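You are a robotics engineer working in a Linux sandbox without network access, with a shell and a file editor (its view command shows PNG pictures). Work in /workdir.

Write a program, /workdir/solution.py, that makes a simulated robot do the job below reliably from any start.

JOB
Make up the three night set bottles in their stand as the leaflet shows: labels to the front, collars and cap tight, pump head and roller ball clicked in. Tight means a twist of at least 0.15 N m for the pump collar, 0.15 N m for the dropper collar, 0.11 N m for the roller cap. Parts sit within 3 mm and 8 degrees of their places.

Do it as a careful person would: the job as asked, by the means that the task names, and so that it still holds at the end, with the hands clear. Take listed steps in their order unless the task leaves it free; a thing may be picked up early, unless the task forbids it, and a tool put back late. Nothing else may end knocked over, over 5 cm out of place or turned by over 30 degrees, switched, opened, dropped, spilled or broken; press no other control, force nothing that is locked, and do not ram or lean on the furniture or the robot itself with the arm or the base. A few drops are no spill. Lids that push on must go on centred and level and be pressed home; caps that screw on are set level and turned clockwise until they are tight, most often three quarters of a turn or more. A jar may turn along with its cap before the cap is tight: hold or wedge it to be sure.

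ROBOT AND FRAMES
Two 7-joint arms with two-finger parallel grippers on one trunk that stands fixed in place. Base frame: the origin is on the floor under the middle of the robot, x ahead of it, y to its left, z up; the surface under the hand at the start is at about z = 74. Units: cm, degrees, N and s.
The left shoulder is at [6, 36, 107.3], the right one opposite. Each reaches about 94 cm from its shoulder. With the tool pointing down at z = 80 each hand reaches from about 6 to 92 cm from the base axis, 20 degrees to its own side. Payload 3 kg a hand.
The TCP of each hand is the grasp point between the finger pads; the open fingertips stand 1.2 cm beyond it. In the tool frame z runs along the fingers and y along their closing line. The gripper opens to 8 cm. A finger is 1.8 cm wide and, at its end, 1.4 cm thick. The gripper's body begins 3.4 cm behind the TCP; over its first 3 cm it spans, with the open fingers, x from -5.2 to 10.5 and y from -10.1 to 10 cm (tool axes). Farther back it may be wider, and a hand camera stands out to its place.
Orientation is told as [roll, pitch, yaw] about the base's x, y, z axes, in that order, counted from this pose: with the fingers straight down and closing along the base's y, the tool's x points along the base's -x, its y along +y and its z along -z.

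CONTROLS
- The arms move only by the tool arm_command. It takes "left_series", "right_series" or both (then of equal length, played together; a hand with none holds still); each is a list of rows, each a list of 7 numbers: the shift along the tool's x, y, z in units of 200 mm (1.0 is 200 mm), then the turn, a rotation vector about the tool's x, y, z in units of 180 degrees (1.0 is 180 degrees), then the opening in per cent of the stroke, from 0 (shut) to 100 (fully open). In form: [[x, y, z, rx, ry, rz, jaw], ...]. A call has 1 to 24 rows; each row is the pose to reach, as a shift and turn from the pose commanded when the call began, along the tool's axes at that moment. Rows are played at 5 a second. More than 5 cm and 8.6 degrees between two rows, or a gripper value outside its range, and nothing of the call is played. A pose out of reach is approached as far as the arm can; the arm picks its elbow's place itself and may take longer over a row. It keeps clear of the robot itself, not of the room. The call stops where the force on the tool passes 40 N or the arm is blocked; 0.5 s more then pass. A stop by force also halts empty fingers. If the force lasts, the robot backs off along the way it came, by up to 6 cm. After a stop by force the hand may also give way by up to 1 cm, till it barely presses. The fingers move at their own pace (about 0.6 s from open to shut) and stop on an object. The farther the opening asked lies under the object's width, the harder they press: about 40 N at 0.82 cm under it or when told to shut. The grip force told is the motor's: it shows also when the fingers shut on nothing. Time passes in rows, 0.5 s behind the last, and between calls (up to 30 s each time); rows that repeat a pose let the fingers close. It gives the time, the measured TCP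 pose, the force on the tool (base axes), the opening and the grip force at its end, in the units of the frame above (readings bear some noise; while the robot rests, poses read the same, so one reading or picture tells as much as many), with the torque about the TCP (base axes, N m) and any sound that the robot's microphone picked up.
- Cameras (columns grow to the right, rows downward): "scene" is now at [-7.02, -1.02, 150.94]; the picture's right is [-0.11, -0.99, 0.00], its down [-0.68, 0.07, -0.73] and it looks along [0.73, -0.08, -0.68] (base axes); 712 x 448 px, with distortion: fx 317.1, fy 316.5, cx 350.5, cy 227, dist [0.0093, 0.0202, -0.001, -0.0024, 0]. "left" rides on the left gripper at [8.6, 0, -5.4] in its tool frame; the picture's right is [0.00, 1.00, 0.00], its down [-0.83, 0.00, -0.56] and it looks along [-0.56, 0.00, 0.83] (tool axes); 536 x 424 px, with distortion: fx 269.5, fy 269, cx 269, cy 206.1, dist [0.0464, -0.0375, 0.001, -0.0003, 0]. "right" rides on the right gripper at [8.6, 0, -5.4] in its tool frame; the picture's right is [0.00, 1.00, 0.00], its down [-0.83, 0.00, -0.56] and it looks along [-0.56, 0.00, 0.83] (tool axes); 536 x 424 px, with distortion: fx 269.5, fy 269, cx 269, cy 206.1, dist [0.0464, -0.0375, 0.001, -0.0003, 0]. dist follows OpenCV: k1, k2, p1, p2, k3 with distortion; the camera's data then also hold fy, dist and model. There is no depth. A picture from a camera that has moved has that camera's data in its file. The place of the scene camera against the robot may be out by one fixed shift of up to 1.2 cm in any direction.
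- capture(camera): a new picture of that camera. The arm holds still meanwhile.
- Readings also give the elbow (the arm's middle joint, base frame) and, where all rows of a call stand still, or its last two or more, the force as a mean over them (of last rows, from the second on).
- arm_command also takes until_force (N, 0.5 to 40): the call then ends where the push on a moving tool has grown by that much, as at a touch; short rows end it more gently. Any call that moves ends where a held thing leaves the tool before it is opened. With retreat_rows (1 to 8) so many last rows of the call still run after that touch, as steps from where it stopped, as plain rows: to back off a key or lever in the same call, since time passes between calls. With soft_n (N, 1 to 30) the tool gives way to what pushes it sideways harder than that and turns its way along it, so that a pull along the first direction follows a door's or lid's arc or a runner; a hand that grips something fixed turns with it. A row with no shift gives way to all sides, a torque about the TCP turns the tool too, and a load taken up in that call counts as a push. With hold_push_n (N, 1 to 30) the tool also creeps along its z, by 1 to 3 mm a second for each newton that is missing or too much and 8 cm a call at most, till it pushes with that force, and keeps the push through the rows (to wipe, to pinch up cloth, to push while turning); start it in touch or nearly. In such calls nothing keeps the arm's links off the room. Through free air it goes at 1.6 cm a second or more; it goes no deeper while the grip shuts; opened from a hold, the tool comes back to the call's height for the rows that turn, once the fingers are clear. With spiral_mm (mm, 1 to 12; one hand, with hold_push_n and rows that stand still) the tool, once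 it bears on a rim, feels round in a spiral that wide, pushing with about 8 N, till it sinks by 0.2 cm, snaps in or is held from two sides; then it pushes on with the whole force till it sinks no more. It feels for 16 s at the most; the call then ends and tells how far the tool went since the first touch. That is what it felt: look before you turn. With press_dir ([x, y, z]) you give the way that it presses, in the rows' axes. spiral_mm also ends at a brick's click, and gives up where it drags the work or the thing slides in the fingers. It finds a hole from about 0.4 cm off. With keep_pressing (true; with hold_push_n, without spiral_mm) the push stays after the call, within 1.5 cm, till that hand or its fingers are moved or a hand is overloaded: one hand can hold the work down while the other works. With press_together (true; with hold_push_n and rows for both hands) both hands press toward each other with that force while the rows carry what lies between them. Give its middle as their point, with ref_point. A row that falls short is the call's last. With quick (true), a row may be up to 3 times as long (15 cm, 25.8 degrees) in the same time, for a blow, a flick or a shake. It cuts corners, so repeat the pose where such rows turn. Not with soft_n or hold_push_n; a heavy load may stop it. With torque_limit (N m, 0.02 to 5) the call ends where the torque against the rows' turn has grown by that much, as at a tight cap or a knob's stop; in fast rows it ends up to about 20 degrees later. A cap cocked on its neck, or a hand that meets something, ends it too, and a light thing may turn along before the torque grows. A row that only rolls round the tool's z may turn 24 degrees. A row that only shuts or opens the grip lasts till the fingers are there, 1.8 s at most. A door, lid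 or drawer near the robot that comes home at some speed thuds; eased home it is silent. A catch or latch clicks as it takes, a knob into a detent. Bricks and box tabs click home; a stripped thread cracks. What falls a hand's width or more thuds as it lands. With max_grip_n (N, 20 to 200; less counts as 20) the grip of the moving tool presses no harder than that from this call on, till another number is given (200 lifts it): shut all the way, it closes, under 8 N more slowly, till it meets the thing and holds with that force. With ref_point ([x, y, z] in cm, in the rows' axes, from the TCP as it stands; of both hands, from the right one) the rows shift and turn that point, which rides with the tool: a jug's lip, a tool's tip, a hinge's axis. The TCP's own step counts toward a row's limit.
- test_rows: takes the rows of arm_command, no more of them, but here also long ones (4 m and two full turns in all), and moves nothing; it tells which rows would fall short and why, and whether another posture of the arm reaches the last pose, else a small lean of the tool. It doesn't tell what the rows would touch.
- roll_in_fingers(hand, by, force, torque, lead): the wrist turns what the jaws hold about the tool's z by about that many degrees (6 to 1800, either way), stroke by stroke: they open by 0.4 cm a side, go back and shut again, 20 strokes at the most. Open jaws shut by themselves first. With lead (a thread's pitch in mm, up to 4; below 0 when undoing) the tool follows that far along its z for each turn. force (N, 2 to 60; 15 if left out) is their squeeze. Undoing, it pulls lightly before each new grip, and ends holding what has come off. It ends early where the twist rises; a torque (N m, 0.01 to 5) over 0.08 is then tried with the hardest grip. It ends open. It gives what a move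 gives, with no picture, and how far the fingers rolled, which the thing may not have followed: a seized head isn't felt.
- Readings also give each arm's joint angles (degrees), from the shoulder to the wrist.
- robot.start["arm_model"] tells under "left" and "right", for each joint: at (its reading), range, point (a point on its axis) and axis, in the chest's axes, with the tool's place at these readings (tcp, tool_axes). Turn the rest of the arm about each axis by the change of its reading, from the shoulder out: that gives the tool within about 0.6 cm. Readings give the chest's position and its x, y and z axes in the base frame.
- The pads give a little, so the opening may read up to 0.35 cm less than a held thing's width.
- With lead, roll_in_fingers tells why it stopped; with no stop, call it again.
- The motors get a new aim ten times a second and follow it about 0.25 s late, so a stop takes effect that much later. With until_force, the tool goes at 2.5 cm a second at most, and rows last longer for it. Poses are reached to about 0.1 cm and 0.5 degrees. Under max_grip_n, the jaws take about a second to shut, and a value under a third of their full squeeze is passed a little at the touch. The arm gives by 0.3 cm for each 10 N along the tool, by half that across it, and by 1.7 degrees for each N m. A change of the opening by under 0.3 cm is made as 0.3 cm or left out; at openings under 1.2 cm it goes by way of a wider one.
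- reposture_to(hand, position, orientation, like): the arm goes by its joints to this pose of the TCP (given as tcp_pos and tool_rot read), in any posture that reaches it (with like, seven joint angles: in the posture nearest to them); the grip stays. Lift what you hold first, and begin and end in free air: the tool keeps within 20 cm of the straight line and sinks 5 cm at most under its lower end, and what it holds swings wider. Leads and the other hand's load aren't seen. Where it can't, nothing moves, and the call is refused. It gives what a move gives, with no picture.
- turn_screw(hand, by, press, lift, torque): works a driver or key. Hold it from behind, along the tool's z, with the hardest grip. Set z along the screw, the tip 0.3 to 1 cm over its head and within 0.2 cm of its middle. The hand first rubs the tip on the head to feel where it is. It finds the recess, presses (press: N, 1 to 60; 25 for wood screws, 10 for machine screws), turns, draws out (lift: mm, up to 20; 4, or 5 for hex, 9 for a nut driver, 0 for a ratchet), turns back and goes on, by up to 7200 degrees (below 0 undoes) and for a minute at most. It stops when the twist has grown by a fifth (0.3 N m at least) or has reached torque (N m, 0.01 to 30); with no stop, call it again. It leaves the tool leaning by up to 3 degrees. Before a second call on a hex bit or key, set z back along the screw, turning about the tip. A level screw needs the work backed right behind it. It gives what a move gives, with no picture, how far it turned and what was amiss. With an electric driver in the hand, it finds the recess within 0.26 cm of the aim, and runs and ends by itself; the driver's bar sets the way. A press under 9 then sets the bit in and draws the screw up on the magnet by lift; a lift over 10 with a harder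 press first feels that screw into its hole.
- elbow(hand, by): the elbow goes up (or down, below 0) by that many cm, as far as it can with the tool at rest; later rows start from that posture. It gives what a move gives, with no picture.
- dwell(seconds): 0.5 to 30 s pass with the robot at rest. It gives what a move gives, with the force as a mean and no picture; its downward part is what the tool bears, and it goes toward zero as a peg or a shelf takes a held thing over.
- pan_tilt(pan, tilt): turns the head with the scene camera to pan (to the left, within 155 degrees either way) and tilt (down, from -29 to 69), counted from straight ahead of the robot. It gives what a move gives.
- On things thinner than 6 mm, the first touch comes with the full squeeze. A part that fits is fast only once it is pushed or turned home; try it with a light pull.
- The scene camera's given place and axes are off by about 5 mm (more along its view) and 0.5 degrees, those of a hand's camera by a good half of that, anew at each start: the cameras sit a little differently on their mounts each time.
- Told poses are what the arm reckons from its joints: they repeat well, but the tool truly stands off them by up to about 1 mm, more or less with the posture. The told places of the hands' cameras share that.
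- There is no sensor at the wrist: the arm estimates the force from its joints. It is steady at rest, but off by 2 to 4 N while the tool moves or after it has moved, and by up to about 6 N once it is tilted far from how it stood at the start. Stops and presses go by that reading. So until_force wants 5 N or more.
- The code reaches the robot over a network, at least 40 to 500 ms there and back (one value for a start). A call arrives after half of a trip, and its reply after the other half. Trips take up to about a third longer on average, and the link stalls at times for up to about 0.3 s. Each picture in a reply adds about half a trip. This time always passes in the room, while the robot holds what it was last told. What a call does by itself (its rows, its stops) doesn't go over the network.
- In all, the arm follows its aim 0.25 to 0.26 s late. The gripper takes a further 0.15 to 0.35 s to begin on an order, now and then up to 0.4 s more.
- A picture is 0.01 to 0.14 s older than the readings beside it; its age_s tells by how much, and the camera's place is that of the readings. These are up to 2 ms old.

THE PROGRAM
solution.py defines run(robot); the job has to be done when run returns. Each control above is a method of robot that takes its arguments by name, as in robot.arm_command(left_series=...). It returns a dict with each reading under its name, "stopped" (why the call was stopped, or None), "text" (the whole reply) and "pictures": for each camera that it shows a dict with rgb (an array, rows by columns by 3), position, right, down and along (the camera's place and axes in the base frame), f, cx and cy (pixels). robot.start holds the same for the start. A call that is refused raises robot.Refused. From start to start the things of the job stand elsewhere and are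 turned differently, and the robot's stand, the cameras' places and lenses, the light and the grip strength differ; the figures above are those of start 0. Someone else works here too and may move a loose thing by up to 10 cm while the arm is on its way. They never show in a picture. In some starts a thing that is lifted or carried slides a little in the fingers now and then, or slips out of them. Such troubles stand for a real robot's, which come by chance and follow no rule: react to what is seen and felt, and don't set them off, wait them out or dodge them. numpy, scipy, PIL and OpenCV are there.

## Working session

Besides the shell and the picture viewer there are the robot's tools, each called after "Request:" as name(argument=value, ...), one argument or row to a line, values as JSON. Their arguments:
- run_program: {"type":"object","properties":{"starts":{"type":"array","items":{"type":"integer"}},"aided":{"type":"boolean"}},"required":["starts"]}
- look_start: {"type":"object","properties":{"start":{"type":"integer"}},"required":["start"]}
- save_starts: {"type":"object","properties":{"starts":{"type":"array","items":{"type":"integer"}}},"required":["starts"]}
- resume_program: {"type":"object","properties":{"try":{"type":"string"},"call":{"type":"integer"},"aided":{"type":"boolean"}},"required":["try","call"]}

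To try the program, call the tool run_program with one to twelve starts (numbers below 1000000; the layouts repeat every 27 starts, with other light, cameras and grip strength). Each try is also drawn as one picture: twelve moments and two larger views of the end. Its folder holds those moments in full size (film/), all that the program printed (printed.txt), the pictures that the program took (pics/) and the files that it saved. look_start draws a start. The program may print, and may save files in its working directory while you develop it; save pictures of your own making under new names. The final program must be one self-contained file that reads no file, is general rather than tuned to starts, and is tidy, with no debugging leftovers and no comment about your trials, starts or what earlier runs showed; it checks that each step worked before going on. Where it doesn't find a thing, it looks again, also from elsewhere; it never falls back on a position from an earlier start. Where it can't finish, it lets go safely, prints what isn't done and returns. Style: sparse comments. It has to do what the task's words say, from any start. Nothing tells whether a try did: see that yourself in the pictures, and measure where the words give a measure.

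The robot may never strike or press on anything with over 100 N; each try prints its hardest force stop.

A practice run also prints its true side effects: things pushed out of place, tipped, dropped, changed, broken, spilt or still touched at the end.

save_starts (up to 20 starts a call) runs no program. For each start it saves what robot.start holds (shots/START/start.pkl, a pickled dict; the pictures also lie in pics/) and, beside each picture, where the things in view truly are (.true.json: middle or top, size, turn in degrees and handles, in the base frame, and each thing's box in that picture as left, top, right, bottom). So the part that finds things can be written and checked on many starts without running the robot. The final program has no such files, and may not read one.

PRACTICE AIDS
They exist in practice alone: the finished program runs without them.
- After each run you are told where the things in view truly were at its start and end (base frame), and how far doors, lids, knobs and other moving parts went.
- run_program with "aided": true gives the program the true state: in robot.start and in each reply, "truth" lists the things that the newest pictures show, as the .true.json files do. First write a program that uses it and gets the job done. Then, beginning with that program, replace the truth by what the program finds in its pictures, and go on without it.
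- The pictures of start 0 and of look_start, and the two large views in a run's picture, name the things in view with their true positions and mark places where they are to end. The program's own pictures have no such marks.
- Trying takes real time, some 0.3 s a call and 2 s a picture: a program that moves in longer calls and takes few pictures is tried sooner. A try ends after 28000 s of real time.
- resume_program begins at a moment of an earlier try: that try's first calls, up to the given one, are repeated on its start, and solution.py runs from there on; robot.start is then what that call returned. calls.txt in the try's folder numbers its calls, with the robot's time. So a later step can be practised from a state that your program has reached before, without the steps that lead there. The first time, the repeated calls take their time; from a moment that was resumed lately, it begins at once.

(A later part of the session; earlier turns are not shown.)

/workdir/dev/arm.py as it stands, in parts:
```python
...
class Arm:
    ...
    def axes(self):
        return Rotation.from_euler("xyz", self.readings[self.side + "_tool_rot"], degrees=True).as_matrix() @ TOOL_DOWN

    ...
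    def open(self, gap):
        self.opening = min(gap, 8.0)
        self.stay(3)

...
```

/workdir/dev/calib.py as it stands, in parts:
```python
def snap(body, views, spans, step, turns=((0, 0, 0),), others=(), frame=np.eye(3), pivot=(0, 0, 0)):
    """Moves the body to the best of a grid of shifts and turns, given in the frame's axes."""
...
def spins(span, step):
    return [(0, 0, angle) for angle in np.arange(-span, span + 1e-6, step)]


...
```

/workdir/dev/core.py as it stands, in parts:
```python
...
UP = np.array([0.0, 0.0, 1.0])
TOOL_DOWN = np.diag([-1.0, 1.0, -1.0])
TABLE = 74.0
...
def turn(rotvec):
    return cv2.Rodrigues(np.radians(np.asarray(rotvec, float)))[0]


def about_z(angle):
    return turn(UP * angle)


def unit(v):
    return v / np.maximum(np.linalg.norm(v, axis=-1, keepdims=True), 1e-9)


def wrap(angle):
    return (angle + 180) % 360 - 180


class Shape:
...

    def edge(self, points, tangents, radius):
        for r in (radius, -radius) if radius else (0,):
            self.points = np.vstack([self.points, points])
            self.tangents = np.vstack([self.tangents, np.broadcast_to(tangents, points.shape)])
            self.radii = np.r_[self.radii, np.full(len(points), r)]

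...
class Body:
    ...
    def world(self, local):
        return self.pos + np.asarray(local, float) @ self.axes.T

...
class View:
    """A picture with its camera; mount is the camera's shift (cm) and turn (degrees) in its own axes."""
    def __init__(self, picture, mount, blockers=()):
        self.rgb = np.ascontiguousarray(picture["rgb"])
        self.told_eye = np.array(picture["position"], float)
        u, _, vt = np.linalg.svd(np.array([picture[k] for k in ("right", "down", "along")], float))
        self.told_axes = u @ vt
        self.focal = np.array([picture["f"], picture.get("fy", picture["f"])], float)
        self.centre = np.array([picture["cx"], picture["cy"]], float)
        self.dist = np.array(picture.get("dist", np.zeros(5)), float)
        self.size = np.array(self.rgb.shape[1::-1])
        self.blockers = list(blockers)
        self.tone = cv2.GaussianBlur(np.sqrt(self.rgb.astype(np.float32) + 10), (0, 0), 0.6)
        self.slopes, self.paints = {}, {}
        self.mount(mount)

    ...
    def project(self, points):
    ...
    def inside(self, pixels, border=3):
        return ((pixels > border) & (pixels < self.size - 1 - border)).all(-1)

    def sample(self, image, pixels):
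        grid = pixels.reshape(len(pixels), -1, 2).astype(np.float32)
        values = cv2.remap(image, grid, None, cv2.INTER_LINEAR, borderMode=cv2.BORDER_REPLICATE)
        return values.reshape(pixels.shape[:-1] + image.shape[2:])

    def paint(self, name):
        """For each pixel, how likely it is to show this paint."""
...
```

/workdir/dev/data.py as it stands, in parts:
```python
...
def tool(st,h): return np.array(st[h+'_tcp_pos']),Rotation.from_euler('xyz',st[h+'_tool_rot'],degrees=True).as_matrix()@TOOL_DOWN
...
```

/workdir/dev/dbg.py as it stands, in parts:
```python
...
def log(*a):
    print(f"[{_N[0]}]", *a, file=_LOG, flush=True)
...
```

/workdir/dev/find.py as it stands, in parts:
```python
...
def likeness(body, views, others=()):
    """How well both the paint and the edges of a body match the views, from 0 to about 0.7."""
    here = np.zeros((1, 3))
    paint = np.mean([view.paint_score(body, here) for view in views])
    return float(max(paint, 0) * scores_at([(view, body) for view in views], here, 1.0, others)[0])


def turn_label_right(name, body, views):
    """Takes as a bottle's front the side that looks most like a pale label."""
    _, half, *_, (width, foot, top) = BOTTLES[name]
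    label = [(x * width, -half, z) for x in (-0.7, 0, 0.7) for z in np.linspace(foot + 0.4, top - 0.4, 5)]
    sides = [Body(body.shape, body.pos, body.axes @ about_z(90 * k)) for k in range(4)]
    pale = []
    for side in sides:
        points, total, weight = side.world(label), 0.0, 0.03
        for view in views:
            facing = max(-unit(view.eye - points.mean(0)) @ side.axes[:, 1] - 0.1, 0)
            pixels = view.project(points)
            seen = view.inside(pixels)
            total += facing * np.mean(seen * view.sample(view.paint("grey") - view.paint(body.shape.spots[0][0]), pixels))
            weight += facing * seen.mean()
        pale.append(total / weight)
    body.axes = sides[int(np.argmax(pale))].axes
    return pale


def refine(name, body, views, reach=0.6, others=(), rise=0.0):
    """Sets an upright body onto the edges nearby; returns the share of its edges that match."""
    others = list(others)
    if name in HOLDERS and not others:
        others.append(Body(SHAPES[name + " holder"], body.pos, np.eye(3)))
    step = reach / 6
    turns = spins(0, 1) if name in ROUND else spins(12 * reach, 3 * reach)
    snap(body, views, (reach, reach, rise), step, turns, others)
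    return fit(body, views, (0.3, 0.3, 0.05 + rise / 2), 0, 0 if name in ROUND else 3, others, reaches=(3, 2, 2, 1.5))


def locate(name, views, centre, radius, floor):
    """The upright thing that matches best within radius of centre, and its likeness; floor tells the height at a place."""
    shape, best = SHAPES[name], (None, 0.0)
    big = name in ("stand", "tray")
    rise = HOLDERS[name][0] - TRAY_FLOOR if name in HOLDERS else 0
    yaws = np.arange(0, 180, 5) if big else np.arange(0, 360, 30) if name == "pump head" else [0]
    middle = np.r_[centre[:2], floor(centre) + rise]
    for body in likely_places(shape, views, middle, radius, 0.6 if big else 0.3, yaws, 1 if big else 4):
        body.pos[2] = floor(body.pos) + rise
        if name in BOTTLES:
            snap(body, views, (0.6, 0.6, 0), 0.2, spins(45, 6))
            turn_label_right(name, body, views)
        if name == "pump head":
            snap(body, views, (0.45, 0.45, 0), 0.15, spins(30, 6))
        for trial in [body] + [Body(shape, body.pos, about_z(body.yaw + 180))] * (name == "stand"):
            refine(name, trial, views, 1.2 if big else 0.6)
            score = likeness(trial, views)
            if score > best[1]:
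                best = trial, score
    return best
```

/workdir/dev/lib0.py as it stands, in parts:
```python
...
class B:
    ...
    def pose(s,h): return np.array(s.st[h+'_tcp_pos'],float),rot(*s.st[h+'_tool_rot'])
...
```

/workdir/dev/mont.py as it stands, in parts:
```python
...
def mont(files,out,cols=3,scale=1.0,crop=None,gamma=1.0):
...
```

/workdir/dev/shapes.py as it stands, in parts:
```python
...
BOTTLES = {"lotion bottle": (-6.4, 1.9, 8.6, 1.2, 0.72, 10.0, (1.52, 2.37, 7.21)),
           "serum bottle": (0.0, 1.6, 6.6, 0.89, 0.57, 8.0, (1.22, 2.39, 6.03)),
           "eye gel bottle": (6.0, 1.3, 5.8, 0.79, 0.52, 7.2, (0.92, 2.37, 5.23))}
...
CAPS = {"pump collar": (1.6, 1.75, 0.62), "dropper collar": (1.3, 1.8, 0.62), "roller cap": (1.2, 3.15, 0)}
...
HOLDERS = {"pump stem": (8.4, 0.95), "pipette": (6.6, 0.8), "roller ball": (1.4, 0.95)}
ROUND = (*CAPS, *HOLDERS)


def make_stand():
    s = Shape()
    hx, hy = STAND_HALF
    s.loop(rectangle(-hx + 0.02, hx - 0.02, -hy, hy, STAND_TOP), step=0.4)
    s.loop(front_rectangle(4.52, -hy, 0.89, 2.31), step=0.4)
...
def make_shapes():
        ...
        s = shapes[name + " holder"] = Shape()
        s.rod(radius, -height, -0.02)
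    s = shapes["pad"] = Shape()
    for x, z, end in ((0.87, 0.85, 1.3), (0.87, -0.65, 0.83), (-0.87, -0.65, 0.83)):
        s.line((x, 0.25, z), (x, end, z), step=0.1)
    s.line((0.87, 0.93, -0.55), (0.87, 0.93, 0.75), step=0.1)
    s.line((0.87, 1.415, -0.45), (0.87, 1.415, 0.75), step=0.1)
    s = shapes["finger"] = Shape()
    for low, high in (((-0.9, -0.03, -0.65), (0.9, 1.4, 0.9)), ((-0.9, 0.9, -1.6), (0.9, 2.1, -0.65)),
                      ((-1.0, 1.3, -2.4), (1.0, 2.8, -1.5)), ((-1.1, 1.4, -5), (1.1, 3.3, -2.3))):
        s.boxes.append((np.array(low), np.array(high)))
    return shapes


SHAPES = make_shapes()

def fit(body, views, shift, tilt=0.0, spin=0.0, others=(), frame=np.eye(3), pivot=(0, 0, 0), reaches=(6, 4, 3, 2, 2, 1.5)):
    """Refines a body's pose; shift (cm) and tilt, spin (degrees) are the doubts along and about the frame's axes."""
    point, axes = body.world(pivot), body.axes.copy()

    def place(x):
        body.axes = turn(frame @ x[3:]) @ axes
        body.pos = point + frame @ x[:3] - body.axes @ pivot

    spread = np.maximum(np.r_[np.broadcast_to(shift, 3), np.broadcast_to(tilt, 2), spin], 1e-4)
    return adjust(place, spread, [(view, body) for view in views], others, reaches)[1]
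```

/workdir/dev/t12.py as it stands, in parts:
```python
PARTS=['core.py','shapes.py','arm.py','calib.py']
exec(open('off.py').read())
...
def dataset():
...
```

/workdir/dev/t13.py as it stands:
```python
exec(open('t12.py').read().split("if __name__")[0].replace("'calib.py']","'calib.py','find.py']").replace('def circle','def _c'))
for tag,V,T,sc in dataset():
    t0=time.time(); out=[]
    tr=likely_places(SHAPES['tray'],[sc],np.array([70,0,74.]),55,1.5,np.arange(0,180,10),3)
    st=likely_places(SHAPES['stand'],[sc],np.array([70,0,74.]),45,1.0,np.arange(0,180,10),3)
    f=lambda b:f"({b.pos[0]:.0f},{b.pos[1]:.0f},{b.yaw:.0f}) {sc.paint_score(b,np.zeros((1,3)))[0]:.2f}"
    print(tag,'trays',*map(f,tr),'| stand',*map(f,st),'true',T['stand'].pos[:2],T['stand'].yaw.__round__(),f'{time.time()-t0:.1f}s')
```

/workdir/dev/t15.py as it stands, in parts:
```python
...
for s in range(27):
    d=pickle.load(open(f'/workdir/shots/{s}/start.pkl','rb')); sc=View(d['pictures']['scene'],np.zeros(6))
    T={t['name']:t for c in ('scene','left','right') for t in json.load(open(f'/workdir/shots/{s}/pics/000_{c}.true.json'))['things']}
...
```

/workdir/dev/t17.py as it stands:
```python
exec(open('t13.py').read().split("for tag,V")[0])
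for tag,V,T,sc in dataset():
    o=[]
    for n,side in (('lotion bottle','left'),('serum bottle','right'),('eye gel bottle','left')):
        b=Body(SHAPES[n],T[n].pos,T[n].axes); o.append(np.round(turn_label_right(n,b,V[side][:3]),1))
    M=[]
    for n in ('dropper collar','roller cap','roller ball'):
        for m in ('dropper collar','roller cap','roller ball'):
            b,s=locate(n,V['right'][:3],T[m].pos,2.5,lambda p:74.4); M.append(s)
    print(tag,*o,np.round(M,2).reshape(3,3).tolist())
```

```bash
cd /workdir/dev; python3 - <<'EOF'
s=open('find.py').read()
a=s.index('def turn_label_right'); b=s.index('def refine')
s=s[:a]+'''def turn_label_right(name, body, views):
    """Takes as a bottle's front the side whose middle is palest against its foot."""
    _, half, *_, (width, foot, top) = BOTTLES[name]
    patches = [[(x * width, -half, z) for x in (-0.7, 0, 0.7) for z in np.linspace(low, high, 5)]
               for low, high in ((foot + 0.4, top - 0.4), (0.6, foot - 0.5))]
    sides = [Body(body.shape, body.pos, body.axes @ about_z(90 * k)) for k in range(4)]
    contrast = []
    for side in sides:
        total, weight = 0.0, 0.03
        for view in views:
            pixels = view.project(side.world(patches))
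            if view.inside(pixels).all():
                facing = max(-unit(view.eye - side.world(patches[0][7])) @ side.axes[:, 1] - 0.1, 0)
                label, below = view.sample(view.paint("grey") - view.paint(body.shape.spots[0][0]), pixels).mean(1)
                total, weight = total + facing * (label - 0.7 * below - 0.3), weight + facing
        contrast.append(total / weight)
    body.axes = sides[int(np.argmax(contrast))].axes
    return contrast


'''+s[b:]
open('find.py','w').write(s)
EOF
python3 t17.py | cut -c1-90
```

```text
051_start27 [ 1.  -0.7  0.  -0.9] [ 0.6 -0.   0.   0. ] [ 1.   0.   0.  -0.7] [[0.77, 0.08
051_start29 [ 1.1 -0.5  0.  -0.7] [ 0.6 -0.   0.   0. ] [ 1.2 -0.3  0.  -0.6] [[0.78, 0.08
051_start34 [ 1.2 -0.5  0.  -0.9] [0.4 0.5 0.  0. ] [ 1.1 -0.3  0.  -0.7] [[0.76, 0.08, 0.
051_start37 [ 1.1 -0.5  0.  -1. ] [ 0.8 -0.1  0.   0. ] [ 1.  -0.3  0.  -0.7] [[0.74, 0.12
051_start39 [ 1.  -0.5  0.  -1. ] [ 0.6 -0.1  0.   0. ] [ 0.9 -0.2  0.  -0.7] [[0.78, 0.08
051_start44 [ 1.  -0.7  0.  -0.9] [ 0.6 -0.2  0.   0. ] [ 0.9 -0.2  0.  -0.6] [[0.74, 0.1,
051_start45 [ 1.  -0.5  0.  -1. ] [0.4 0.2 0.  0. ] [ 1.  -0.3  0.  -0.7] [[0.75, 0.08, 0.
051_start48 [ 1.1 -0.5  0.  -1. ] [ 0.3 -0.2  0.   0. ] [ 0.9 -0.5  0.  -0.5] [[0.75, 0.14
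051_start50 [ 0.9 -0.5  0.  -0.6] [ 0.6 -0.3  0.   0. ] [ 1.  -0.2  0.  -0.5] [[0.77, 0.07
051_start51 [ 0.9 -0.6  0.  -1. ] [ 0.5 -0.1  0.   0. ] [ 0.8 -0.3  0.  -0.6] [[0.76, 0.1,
```

```bash
cd /workdir/dev; python3 - <<'EOF'
s=open('find.py').read()
a=s.index('def turn_label_right'); b=s.index('def refine')
s=s[:a]+'''def turn_label_right(name, body, views):
    """Takes as a bottle's front the side that is pale and shows print; a bare side may be pale with sheen."""
    _, half, *_, (width, foot, top) = BOTTLES[name]
    label = [[(x * width, -half, z) for z in np.linspace(foot - 0.5, top, 14)] for x in np.linspace(-0.7, 0.7, 5)]
    sides = [Body(body.shape, body.pos, body.axes @ about_z(90 * k)) for k in range(4)]
    evidence = []
    for side in sides:
        total, weight = 0.0, 0.03
        for view in views:
            points = side.world(label)
            pixels = view.project(points)
            if view.inside(pixels).all():
                facing = max(-unit(view.eye - points[2, 7]) @ side.axes[:, 1] - 0.1, 0)
                pale = view.sample(view.paint("grey") - view.paint(body.shape.spots[0][0]), pixels).mean()
                lines = np.abs(np.diff(np.log(view.sample(view.tone, pixels)[..., 1]))).mean()
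                total, weight = total + facing * (0.5 * pale + 30 * lines - 0.8), weight + facing
        evidence.append(total / weight)
    body.axes = sides[int(np.argmax(evidence))].axes
    return evidence


'''+s[b:]
open('find.py','w').write(s)
EOF
python3 t17.py | cut -c1-90; python3 - <<'EOF'
import os; os.chdir('/workdir/dev')
exec(open('t13.py').read().split("for tag,V")[0])
ims=[]
for tag,V,T,sc in dataset():
    if tag[-2:] in ('34','45','48'):
        for v in V['right'][:3]:
            c=v.project(T['serum bottle'].world((0,0,4))).astype(int); im=v.rgb[max(c[1]-50,0):c[1]+50,max(c[0]-50,0):c[0]+50,::-1]; ims.append(cv2.rotate(im,cv2.ROTATE_180))
mont(ims,'/workdir/m.png',3,3.0,gamma=.7)
EOF
```

```text
051_start27 [ 2.  -0.5  0.  -0.4] [ 2.6 -0.   0.   0. ] [ 0.4  0.   0.  -0.8] [[0.77, 0.08
051_start29 [ 1.7 -0.7  0.  -0.7] [ 1.6 -0.1  0.   0. ] [ 0.4 -0.3  0.  -0.9] [[0.78, 0.08
051_start34 [ 2.2 -0.7  0.  -0.5] [ 1.6 -0.   0.   0. ] [ 0.7 -0.3  0.  -0.8] [[0.76, 0.08
051_start37 [ 2.  -0.6  0.  -0.3] [ 1.6 -0.2  0.   0. ] [ 0.4 -0.4  0.  -0.8] [[0.74, 0.12
051_start39 [ 1.2 -0.6  0.  -0.3] [ 2.3 -0.1  0.   0. ] [ 0.1 -0.2  0.  -0.7] [[0.78, 0.08
051_start44 [ 1.6 -0.6  0.  -0.6] [ 1.2 -0.2  0.   0. ] [ 0.2 -0.3  0.  -0.9] [[0.74, 0.1,
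051_start45 [ 1.7 -0.7  0.  -0.6] [ 1.3 -0.1  0.   0. ] [ 0.3 -0.4  0.  -0.8] [[0.75, 0.08
051_start48 [ 1.6 -0.8  0.  -0.5] [ 0.8 -0.2  0.   0. ] [ 0.3 -0.6  0.  -0.6] [[0.75, 0.14
051_start50 [ 1.7 -0.7  0.  -0.6] [ 1.7 -0.2  0.   0. ] [ 0.4 -0.3  0.  -0.8] [[0.77, 0.07
051_start51 [ 1.4 -0.6  0.  -0.5] [ 1.2 -0.2  0.   0. ] [ 0.2 -0.3  0.  -0.7] [[0.76, 0.1,
```

View /workdir/m.png

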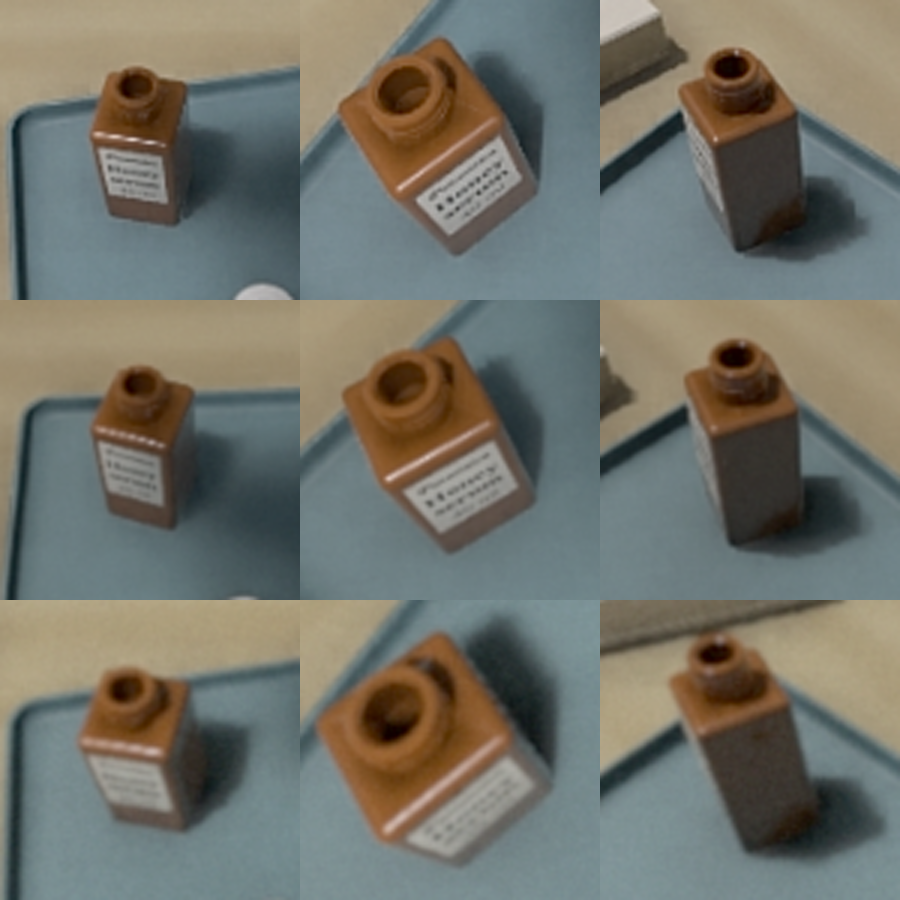

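```bash
cd /workdir/dev; python3 - <<'EOF'
s=open('find.py').read()
a=s.index('def turn_label_right'); b=s.index('def refine')
s=s[:a]+'''def turn_label_right(name, body, views):
    """Takes as a bottle's front the side whose middle is whiter than its foot; a side not seen counts as unsure."""
    _, half, *_, (width, foot, top) = BOTTLES[name]
    patches = [[(x * width, -half, z) for x in (-0.7, 0, 0.7) for z in np.linspace(low, high, 6)]
               for low, high in ((foot + 0.3, top - 0.3), (0.9, foot - 0.5))]
    sides = [Body(body.shape, body.pos, body.axes @ about_z(90 * k)) for k in range(4)]
    evidence = []
    for side in sides:
        points, total, weight = side.world(patches), 0.0, 0.03
        for view in views:
            pixels = view.project(points)
            if view.inside(pixels).all():
                facing = max(-unit(view.eye - points[0].mean(0)) @ side.axes[:, 1] - 0.1, 0)
                label, below = np.log(view.sample(view.tone, pixels).min(2)).mean(1)
                total, weight = total + facing * (label - below - 0.07), weight + facing
        evidence.append(total / weight)
    body.axes = sides[int(np.argmax(evidence))].axes
    return evidence


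'''+s[b:]
open('find.py','w').write(s)
EOF
sed -i 's/V\[side\]\[:3\]),1))/V[side][:3]),2))/' t17.py; python3 t17.py | cut -c1-100
```

```text
051_start27 [0.19 0.03 0.   0.05] [0.37 0.03 0.   0.  ] [ 0.45  0.    0.   -0.04] [[0.77, 0.08, 0.07
051_start29 [0.18 0.05 0.   0.06] [0.33 0.11 0.   0.  ] [0.45 0.02 0.   0.02] [[0.78, 0.08, 0.04], [
051_start34 [0.2  0.02 0.   0.05] [0.3  0.18 0.   0.  ] [0.45 0.01 0.   0.01] [[0.76, 0.08, 0.07], [
051_start37 [0.21 0.02 0.   0.06] [0.43 0.06 0.   0.  ] [0.45 0.   0.   0.03] [[0.74, 0.12, 0.1], [0
051_start39 [0.21 0.03 0.   0.07] [0.34 0.04 0.   0.  ] [0.45 0.02 0.   0.05] [[0.78, 0.08, 0.06], [
051_start44 [0.21 0.04 0.   0.04] [0.38 0.02 0.   0.  ] [ 0.44 -0.01  0.    0.03] [[0.74, 0.1, 0.07]
051_start45 [0.21 0.04 0.   0.06] [0.31 0.09 0.   0.  ] [ 0.46  0.01  0.   -0.01] [[0.75, 0.08, 0.06
051_start48 [0.16 0.02 0.   0.07] [0.25 0.13 0.   0.  ] [0.4  0.03 0.   0.08] [[0.75, 0.14, 0.09], [
051_start50 [0.19 0.03 0.   0.05] [0.38 0.02 0.   0.  ] [0.47 0.03 0.   0.05] [[0.77, 0.07, 0.06], [
051_start51 [0.19 0.05 0.   0.08] [0.32 0.05 0.   0.  ] [0.46 0.02 0.   0.07] [[0.76, 0.1, 0.04], [0
```

```bash
cd /workdir/dev; python3 - <<'EOF'
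s=open('find.py').read()
s=s.replace('''((foot + 0.3, top - 0.3), (0.9, foot - 0.5))]''','''((foot + 0.2, foot + 1.4), (foot - 0.9, foot - 0.35))]''').replace('label - below - 0.07','label - below - 0.09')
open('find.py','w').write(s)
EOF
python3 t17.py | cut -c1-100
```

```text
051_start27 [ 0.17 -0.03  0.   -0.03] [ 0.32 -0.05  0.    0.  ] [ 0.39  0.    0.   -0.07] [[0.77, 0.
051_start29 [ 0.16 -0.02  0.   -0.02] [ 0.26 -0.01  0.    0.  ] [ 0.39 -0.01  0.   -0.02] [[0.78, 0.
051_start34 [ 0.17 -0.04  0.   -0.02] [0.27 0.08 0.   0.  ] [ 0.38 -0.01  0.   -0.04] [[0.76, 0.08, 
051_start37 [ 0.17 -0.04  0.   -0.  ] [ 0.37 -0.04  0.    0.  ] [ 0.37 -0.03  0.   -0.01] [[0.74, 0.
051_start39 [ 0.15 -0.02  0.   -0.02] [ 0.29 -0.05  0.    0.  ] [ 0.37 -0.01  0.    0.  ] [[0.78, 0.
051_start44 [ 0.16 -0.02  0.   -0.04] [ 0.34 -0.05  0.    0.  ] [ 0.38 -0.03  0.   -0.03] [[0.74, 0.
051_start45 [ 0.16 -0.02  0.   -0.03] [ 0.3  -0.01  0.    0.  ] [ 0.4  -0.03  0.   -0.03] [[0.75, 0.
051_start48 [ 0.11 -0.04  0.   -0.04] [0.19 0.02 0.   0.  ] [ 0.33 -0.01  0.    0.05] [[0.75, 0.14, 
051_start50 [ 0.14 -0.02  0.   -0.03] [ 0.34 -0.04  0.    0.  ] [ 0.4  -0.01  0.   -0.01] [[0.77, 0.
051_start51 [ 0.13 -0.02  0.   -0.05] [ 0.25 -0.04  0.    0.  ] [ 0.39 -0.02  0.    0.01] [[0.76, 0.
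```

```bash
cd /workdir/dev; python3 - <<'EOF'
s=open('find.py').read()
s=s.replace("    return evidence\n","")
s=s.replace('''def locate(name, views, centre, radius, floor):
    """The upright thing that matches best within radius of centre, and its likeness; floor tells the height at a place."""''','''def locate(name, views, centre, radius, floor, taken=()):
    """The upright thing that matches best within radius of centre, off the places taken, and its likeness."""''')
s=s.replace('''        body.pos[2] = floor(body.pos) + rise
''','''        if any(np.linalg.norm(body.pos[:2] - place[:2]) < 1.9 for place in taken):
            continue
        body.pos[2] = floor(body.pos) + rise
''').replace("1 if big else 4)","1 if big else 5)")
s=s.replace('''def refine(name, body, views, reach=0.6, others=(), rise=0.0):
    """Sets an upright body onto the edges nearby; returns the share of its edges that match."""
    others = list(others)
    if name in HOLDERS and not others:
        others.append(Body(SHAPES[name + " holder"], body.pos, np.eye(3)))
    step = reach / 6
    turns = spins(0, 1) if name in ROUND else spins(12 * reach, 3 * reach)
    snap(body, views, (reach, reach, rise), step, turns, others)
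    return fit(body, views, (0.3, 0.3, 0.05 + rise / 2), 0, 0 if name in ROUND else 3, others, reaches=(3, 2, 2, 1.5))
''','''def holder_of(name, body):
    return [Body(SHAPES[name + " holder"], body.pos, np.eye(3))] if name in HOLDERS else []


def refine(name, body, views, span=0.6, others=()):
    """Sets an upright body onto the edges nearby; returns the share of its edges that match."""
    others = [*others, *holder_of(name, body)]
    snap(body, views, (span, span, 0), span / 6, spins(0, 1) if name in ROUND else spins(9 * span, 3 * span), others)
    return fit(body, views, (0.3, 0.3, 0.05), 0, 0 if name in ROUND else 3, others)
''')
s=s.replace("score = likeness(trial, views)","score = likeness(trial, views, holder_of(name, trial))")
open('find.py','w').write(s)
s=open('shapes.py').read()
s=s.replace("pivot=(0, 0, 0), reaches=(6, 4, 3, 2, 2, 1.5)):","pivot=(0, 0, 0), reaches=(3, 2, 2, 1.5)):")
s=s.replace('''    for low, high in (((-0.9, -0.03, -0.65), (0.9, 1.4, 0.9)), ((-0.9, 0.9, -1.6), (0.9, 2.1, -0.65)),
                      ((-1.0, 1.3, -2.4), (1.0, 2.8, -1.5)), ((-1.1, 1.4, -5), (1.1, 3.3, -2.3))):
        s.boxes.append((np.array(low), np.array(high)))
''','''    s.boxes = list(FINGER_BOXES)
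''').replace('''ROUND = (*CAPS, *HOLDERS)
''','''ROUND = (*CAPS, *HOLDERS)
# The hand in its tool frame: a finger, counted from its pad's face, and the body with its bracket and camera.
FINGER_BOXES = np.array([((-0.9, -0.03, -0.65), (0.9, 1.4, 0.9)), ((-0.9, 0.9, -1.6), (0.9, 2.1, -0.65)),
                         ((-1.0, 1.3, -2.4), (1.0, 2.8, -1.5)), ((-1.1, 1.4, -5), (1.1, 3.3, -2.3))])
PALM_BOXES = np.array([((-1.7, 0, -5), (1.7, 10.1, -3.4)), ((-2.4, 0, -15), (2.4, 10.1, -5)),
                       ((-5.2, 0, -15), (0, 1.6, -4.3)), ((0, 0, -15), (10.5, 2.5, -4.5))])
''')
open('shapes.py','w').write(s)
EOF
cat > arm.py <<'EOF'


class Trouble(Exception):
    pass


class Slipped(Trouble):
    pass


def tool_axes(yaw=0.0, pitch=0.0):
    return about_z(yaw) @ turn([0, pitch, 0]) @ TOOL_DOWN


def rotvec(matrix):
    return Rotation.from_matrix(matrix).as_rotvec(degrees=True)


class Hold:
    """How a gripped thing sits in the tool's frame."""

    def __init__(self, name, body, pos, axes):
        self.name, self.offset, self.axes = name, (body.pos - pos) @ axes, axes.T @ body.axes
        self.offset[1] *= name == "stand"

    def body(self, pos, axes):
        return Body(SHAPES[self.name], pos + axes @ self.offset, axes @ self.axes)

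    def tool_pose(self, body):
        axes = body.axes @ self.axes.T
        return body.pos - axes @ self.offset, axes


class Arm:
    def __init__(self, robot, readings, side):
        self.robot, self.readings, self.side = robot, readings, side
        self.sign = 1 if side == "left" else -1
        self.opening, self.hold = 8.0, None
        self.mount, self.level = np.zeros(6), TABLE
        self.eye_in_tool = (readings["pictures"][side]["position"] - self.pos) @ self.axes
        model = readings["arm_model"][side]
        shoulder, elbow, wrist = np.array(model["point"])[[1, 3, 5]]
        self.shoulder = shoulder + readings["chest position"]
        self.span = np.linalg.norm(elbow - shoulder) + np.linalg.norm(wrist - elbow)
        hand, along = model["tcp"] - wrist, np.array(model["axis"][6])
        self.hand_length, self.hand_offset = abs(hand @ along), np.linalg.norm(np.cross(hand, along))

    pos = property(lambda self: np.array(self.readings[self.side + "_tcp_pos"], float))
    force = property(lambda self: np.array(self.readings[self.side + "_ft_force"], float))
    twist = property(lambda self: self.readings[self.side + "_ft_torque"][2])
    gap = property(lambda self: self.readings[self.side + "_finger_gap"])
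    yaw = property(lambda self: self.wrist_yaw(self.pos, self.axes))
    load = property(lambda self: self.hold.body(self.pos, self.axes))

    @property
    def axes(self):
        return Rotation.from_euler("xyz", self.readings[self.side + "_tool_rot"], degrees=True).as_matrix() @ TOOL_DOWN

    def middle_yaw(self, pos):
        return math.degrees(math.atan2(pos[1] - self.shoulder[1], pos[0] - self.shoulder[0])) - 45 * self.sign

    def wrist_yaw(self, pos, axes):
        """The tool's yaw, counted the way round that the wrist can get there."""
        middle = self.middle_yaw(pos)
        return middle + wrap(math.degrees(math.atan2(-axes[0, 1], axes[1, 1])) - middle)

    def can_turn_to(self, pos, axes):
        return abs(self.wrist_yaw(pos, axes) - self.middle_yaw(pos)) < 135

    def reach(self, pos, axes=TOOL_DOWN):
        """How much farther the arm could stretch at this pose."""
        way = (pos - self.shoulder) @ axes - self.hand_length * UP
        return self.span - math.hypot(way[2], math.hypot(*way[:2]) - self.hand_offset)

    def drawn_in(self, pos, axes):
        return pos + unit((self.shoulder - pos) * (1, 1, 0)) * max(1.5 - self.reach(pos, axes), 0) * 1.1

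    def call(self, control, **arguments):
        try:
            reply = getattr(self.robot, control)(**arguments)
        except self.robot.Refused as refusal:
            raise Trouble(f"a call was refused: {refusal}") from refusal
        self.readings.update(reply)
        if self.hold and self.gap < 0.3:
            name, self.hold = self.hold.name, None
            raise Slipped(f"the {name} slipped out of the fingers")
        return reply

    def play_rows(self, rows, **options):
        jaw = float(np.clip(self.opening / 0.08, 0, 100))
        return self.call("arm_command", **{self.side + "_series": [[*map(float, row), jaw] for row in rows]}, **options)

    def play(self, steps, **options):
        """Plays (shift, turn) steps given in base axes, counted from the pose last commanded."""
        axes = self.axes
        return self.play_rows([np.r_[shift @ axes / 20, spin @ axes / 180] for shift, spin in steps], **options)

    def stay(self, rows=2, **options):
        return self.play_rows(np.zeros((rows, 6)), **options)

    def roll(self, angle, step):
        """Turns about the tool's own axis; clockwise from above where the angle is positive."""
        n = math.ceil(abs(angle) / step + 0.01)
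        return self.play_rows([(0, 0, 0, 0, 0, angle * (i + 1) / n / 180) for i in range(n)])

    def shift(self, shift, step=1.0, **options):
        n = int(np.clip(math.ceil(np.linalg.norm(shift) / step), 1, 24))
        return self.play([(shift * (i + 1) / n, np.zeros(3)) for i in range(n)], **options)

    def move(self, pos, axes=None, step=4.0, **options):
        axes = self.axes if axes is None else axes
        shift, spin = pos - self.pos, rotvec(axes @ self.axes.T)
        swing = self.wrist_yaw(pos, axes) - self.yaw
        n = math.ceil(max(np.linalg.norm(shift) / step, max(np.linalg.norm(spin), abs(swing)) / 7.5) * 1.3 + 0.01)
        if n > 24:
            self.move(self.pos + shift / 2, about_z(swing / 2) @ self.axes, step, **options)
            return self.move(pos, axes, step, **options)
        t = np.arange(1, n + 1) / n
        t = t - 0.3 * np.sin(2 * np.pi * t) / (2 * np.pi)
        reply = self.play([(shift * k, spin * k) for k in t], **options)
        if reply["stopped"]:
            self.stay(3)
            raise Trouble(f"the {self.side} arm was stopped: {reply['stopped']}")

    def settle(self, pos, axes, point=np.zeros(3), within=0.03):
        """Hops till a point of the tool stands where the pose wants it; the arm ignores smaller steps."""
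        goal = pos + axes @ point
        for attempt in range(8):
            miss, spin = goal - self.pos - self.axes @ point, rotvec(axes @ self.axes.T)
            if np.linalg.norm(miss) > 1.5 or np.linalg.norm(spin) > 5:
                raise Trouble(f"the {self.side} arm doesn't get to its place")
            askew = np.linalg.norm(spin) > 0.5 and attempt < 3
            if np.linalg.norm(miss[:2]) < within + 0.004 * attempt and abs(miss[2]) < 0.12 and not askew:
                break
            spin = spin * askew
            shift = miss * (0.7 if np.linalg.norm(miss) < 0.15 else 1) - np.cross(np.radians(spin), self.axes @ point)
            self.play([(shift + 0.25 * UP, spin + UP * askew), (shift, spin)])

    def touch_down(self, z, force=6):
        """Lowers the tool to a little under z, or till it bears on something."""
        if self.pos[2] - z > 2 and self.shift(UP * (z + 1.2 - self.pos[2]), 0.3, until_force=force)["stopped"]:
            self.shift(0.2 * UP)
        for _ in range(4):
            if self.pos[2] < z - 0.25 or self.shift(UP * max(z - 0.5 - self.pos[2], -2.4), 0.1, until_force=force)["stopped"]:
                break

    def ease(self):
        """Takes back a push that is left on the tool."""
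        if self.force[2] > 6:
            self.shift(UP * (self.force[2] - 3) / 18, 0.3)

    def open(self, gap):
        self.opening, self.hold = min(gap, 8.0), None
        self.stay(3)

    def grip(self, force):
        self.opening = 0.0
        self.stay(4, max_grip_n=force)

    def fingers(self, shape):
        return [Body(SHAPES[shape], self.pos + self.axes[:, 1] * k * self.gap / 2, self.axes * (1, k, 1)) for k in (1, -1)]

    def look(self):
        picture = self.call("capture", camera=self.side)["pictures"][self.side]
        blockers = self.fingers("finger") + ([self.load] if self.hold else [])
        view = View(dict(picture, position=self.pos + self.axes @ self.eye_in_tool), self.mount, blockers)
        view.pads = self.fingers("pad")
        return view

    def pose_to_see(self, point, distance, yaw, pitch=0.0):
        axes = tool_axes(yaw, pitch)
        return self.drawn_in(point - axes @ (np.array([-0.45, 0, 0.893]) * distance + self.eye_in_tool), axes), axes


def box_distance(points, boxes):
    return np.linalg.norm(np.maximum(np.maximum(boxes[:, :1] - points, points - boxes[:, 1:]), 0), axis=2).min(0)


class Obstacles:
    def __init__(self, bodies, floor):
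        self.points = np.vstack([body.world(body.shape.points) for body in bodies] + [np.zeros(3)])
        self.radii = np.abs(np.concatenate([body.shape.radii for body in bodies] + [[0]]))
        self.floor = floor

    def room(self, pos, axes, gap, hold=None):
        """The least distance from the hand, and from what it holds, to these things; at most 3 cm."""
        near = np.linalg.norm(self.points[:, :2] - pos[:2], axis=1) < 19
        points, radii = self.points[near], self.radii[near]
        fingers = FINGER_BOXES + (0, gap / 2, 0)
        fingers[0, 1, 2] = 1.2
        boxes, local = np.vstack([fingers, PALM_BOXES]), (points - pos) @ axes
        local[:, 1] = np.abs(local[:, 1])
        distance = box_distance(local, boxes)
        if hold:
            body = hold.body(pos, axes)
            distance = np.minimum(distance, box_distance((points - body.pos) @ body.axes, body.shape.bounds()[None]))
        lowest = pos[2] + (boxes * axes[2]).min(1).sum(1).min()
        return min(np.min(distance - radii, initial=3.0), 10 * (lowest - self.floor))
EOF
python3 - <<'EOF'
s=open('/workdir/dev/core.py').read()
s=s.replace('''    def edge(self, points, tangents, radius):''','''    def bounds(self):
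        radii = np.abs(self.radii)[:, None] * np.sqrt(np.maximum(1 - self.tangents ** 2, 0))
        return np.array([(self.points - radii).min(0), (self.points + radii).max(0)])

    def edge(self, points, tangents, radius):''')
open('/workdir/dev/core.py','w').write(s)
import pickle
d=pickle.load(open('/workdir/shots/3/start.pkl','rb')); print([k for k in d]); print(type(d['pictures']['left']['position']))
EOF
```

```text
['stopped', 'text', 't', 'left_tcp_pos', 'left_tool_rot', 'left_ft_force', 'left_ft_torque', 'left_finger_gap', 'left_grasp_force', 'left_joint angles', 'left_elbow', 'right_tcp_pos', 'right_tool_rot', 'right_ft_force', 'right_ft_torque', 'right_finger_gap', 'right_grasp_force', 'right_joint angles', 'right_elbow', 'chest position', 'chest axes', 'head pan, tilt', 'pictures', 'arm_model']
<class 'numpy.ndarray'>
```

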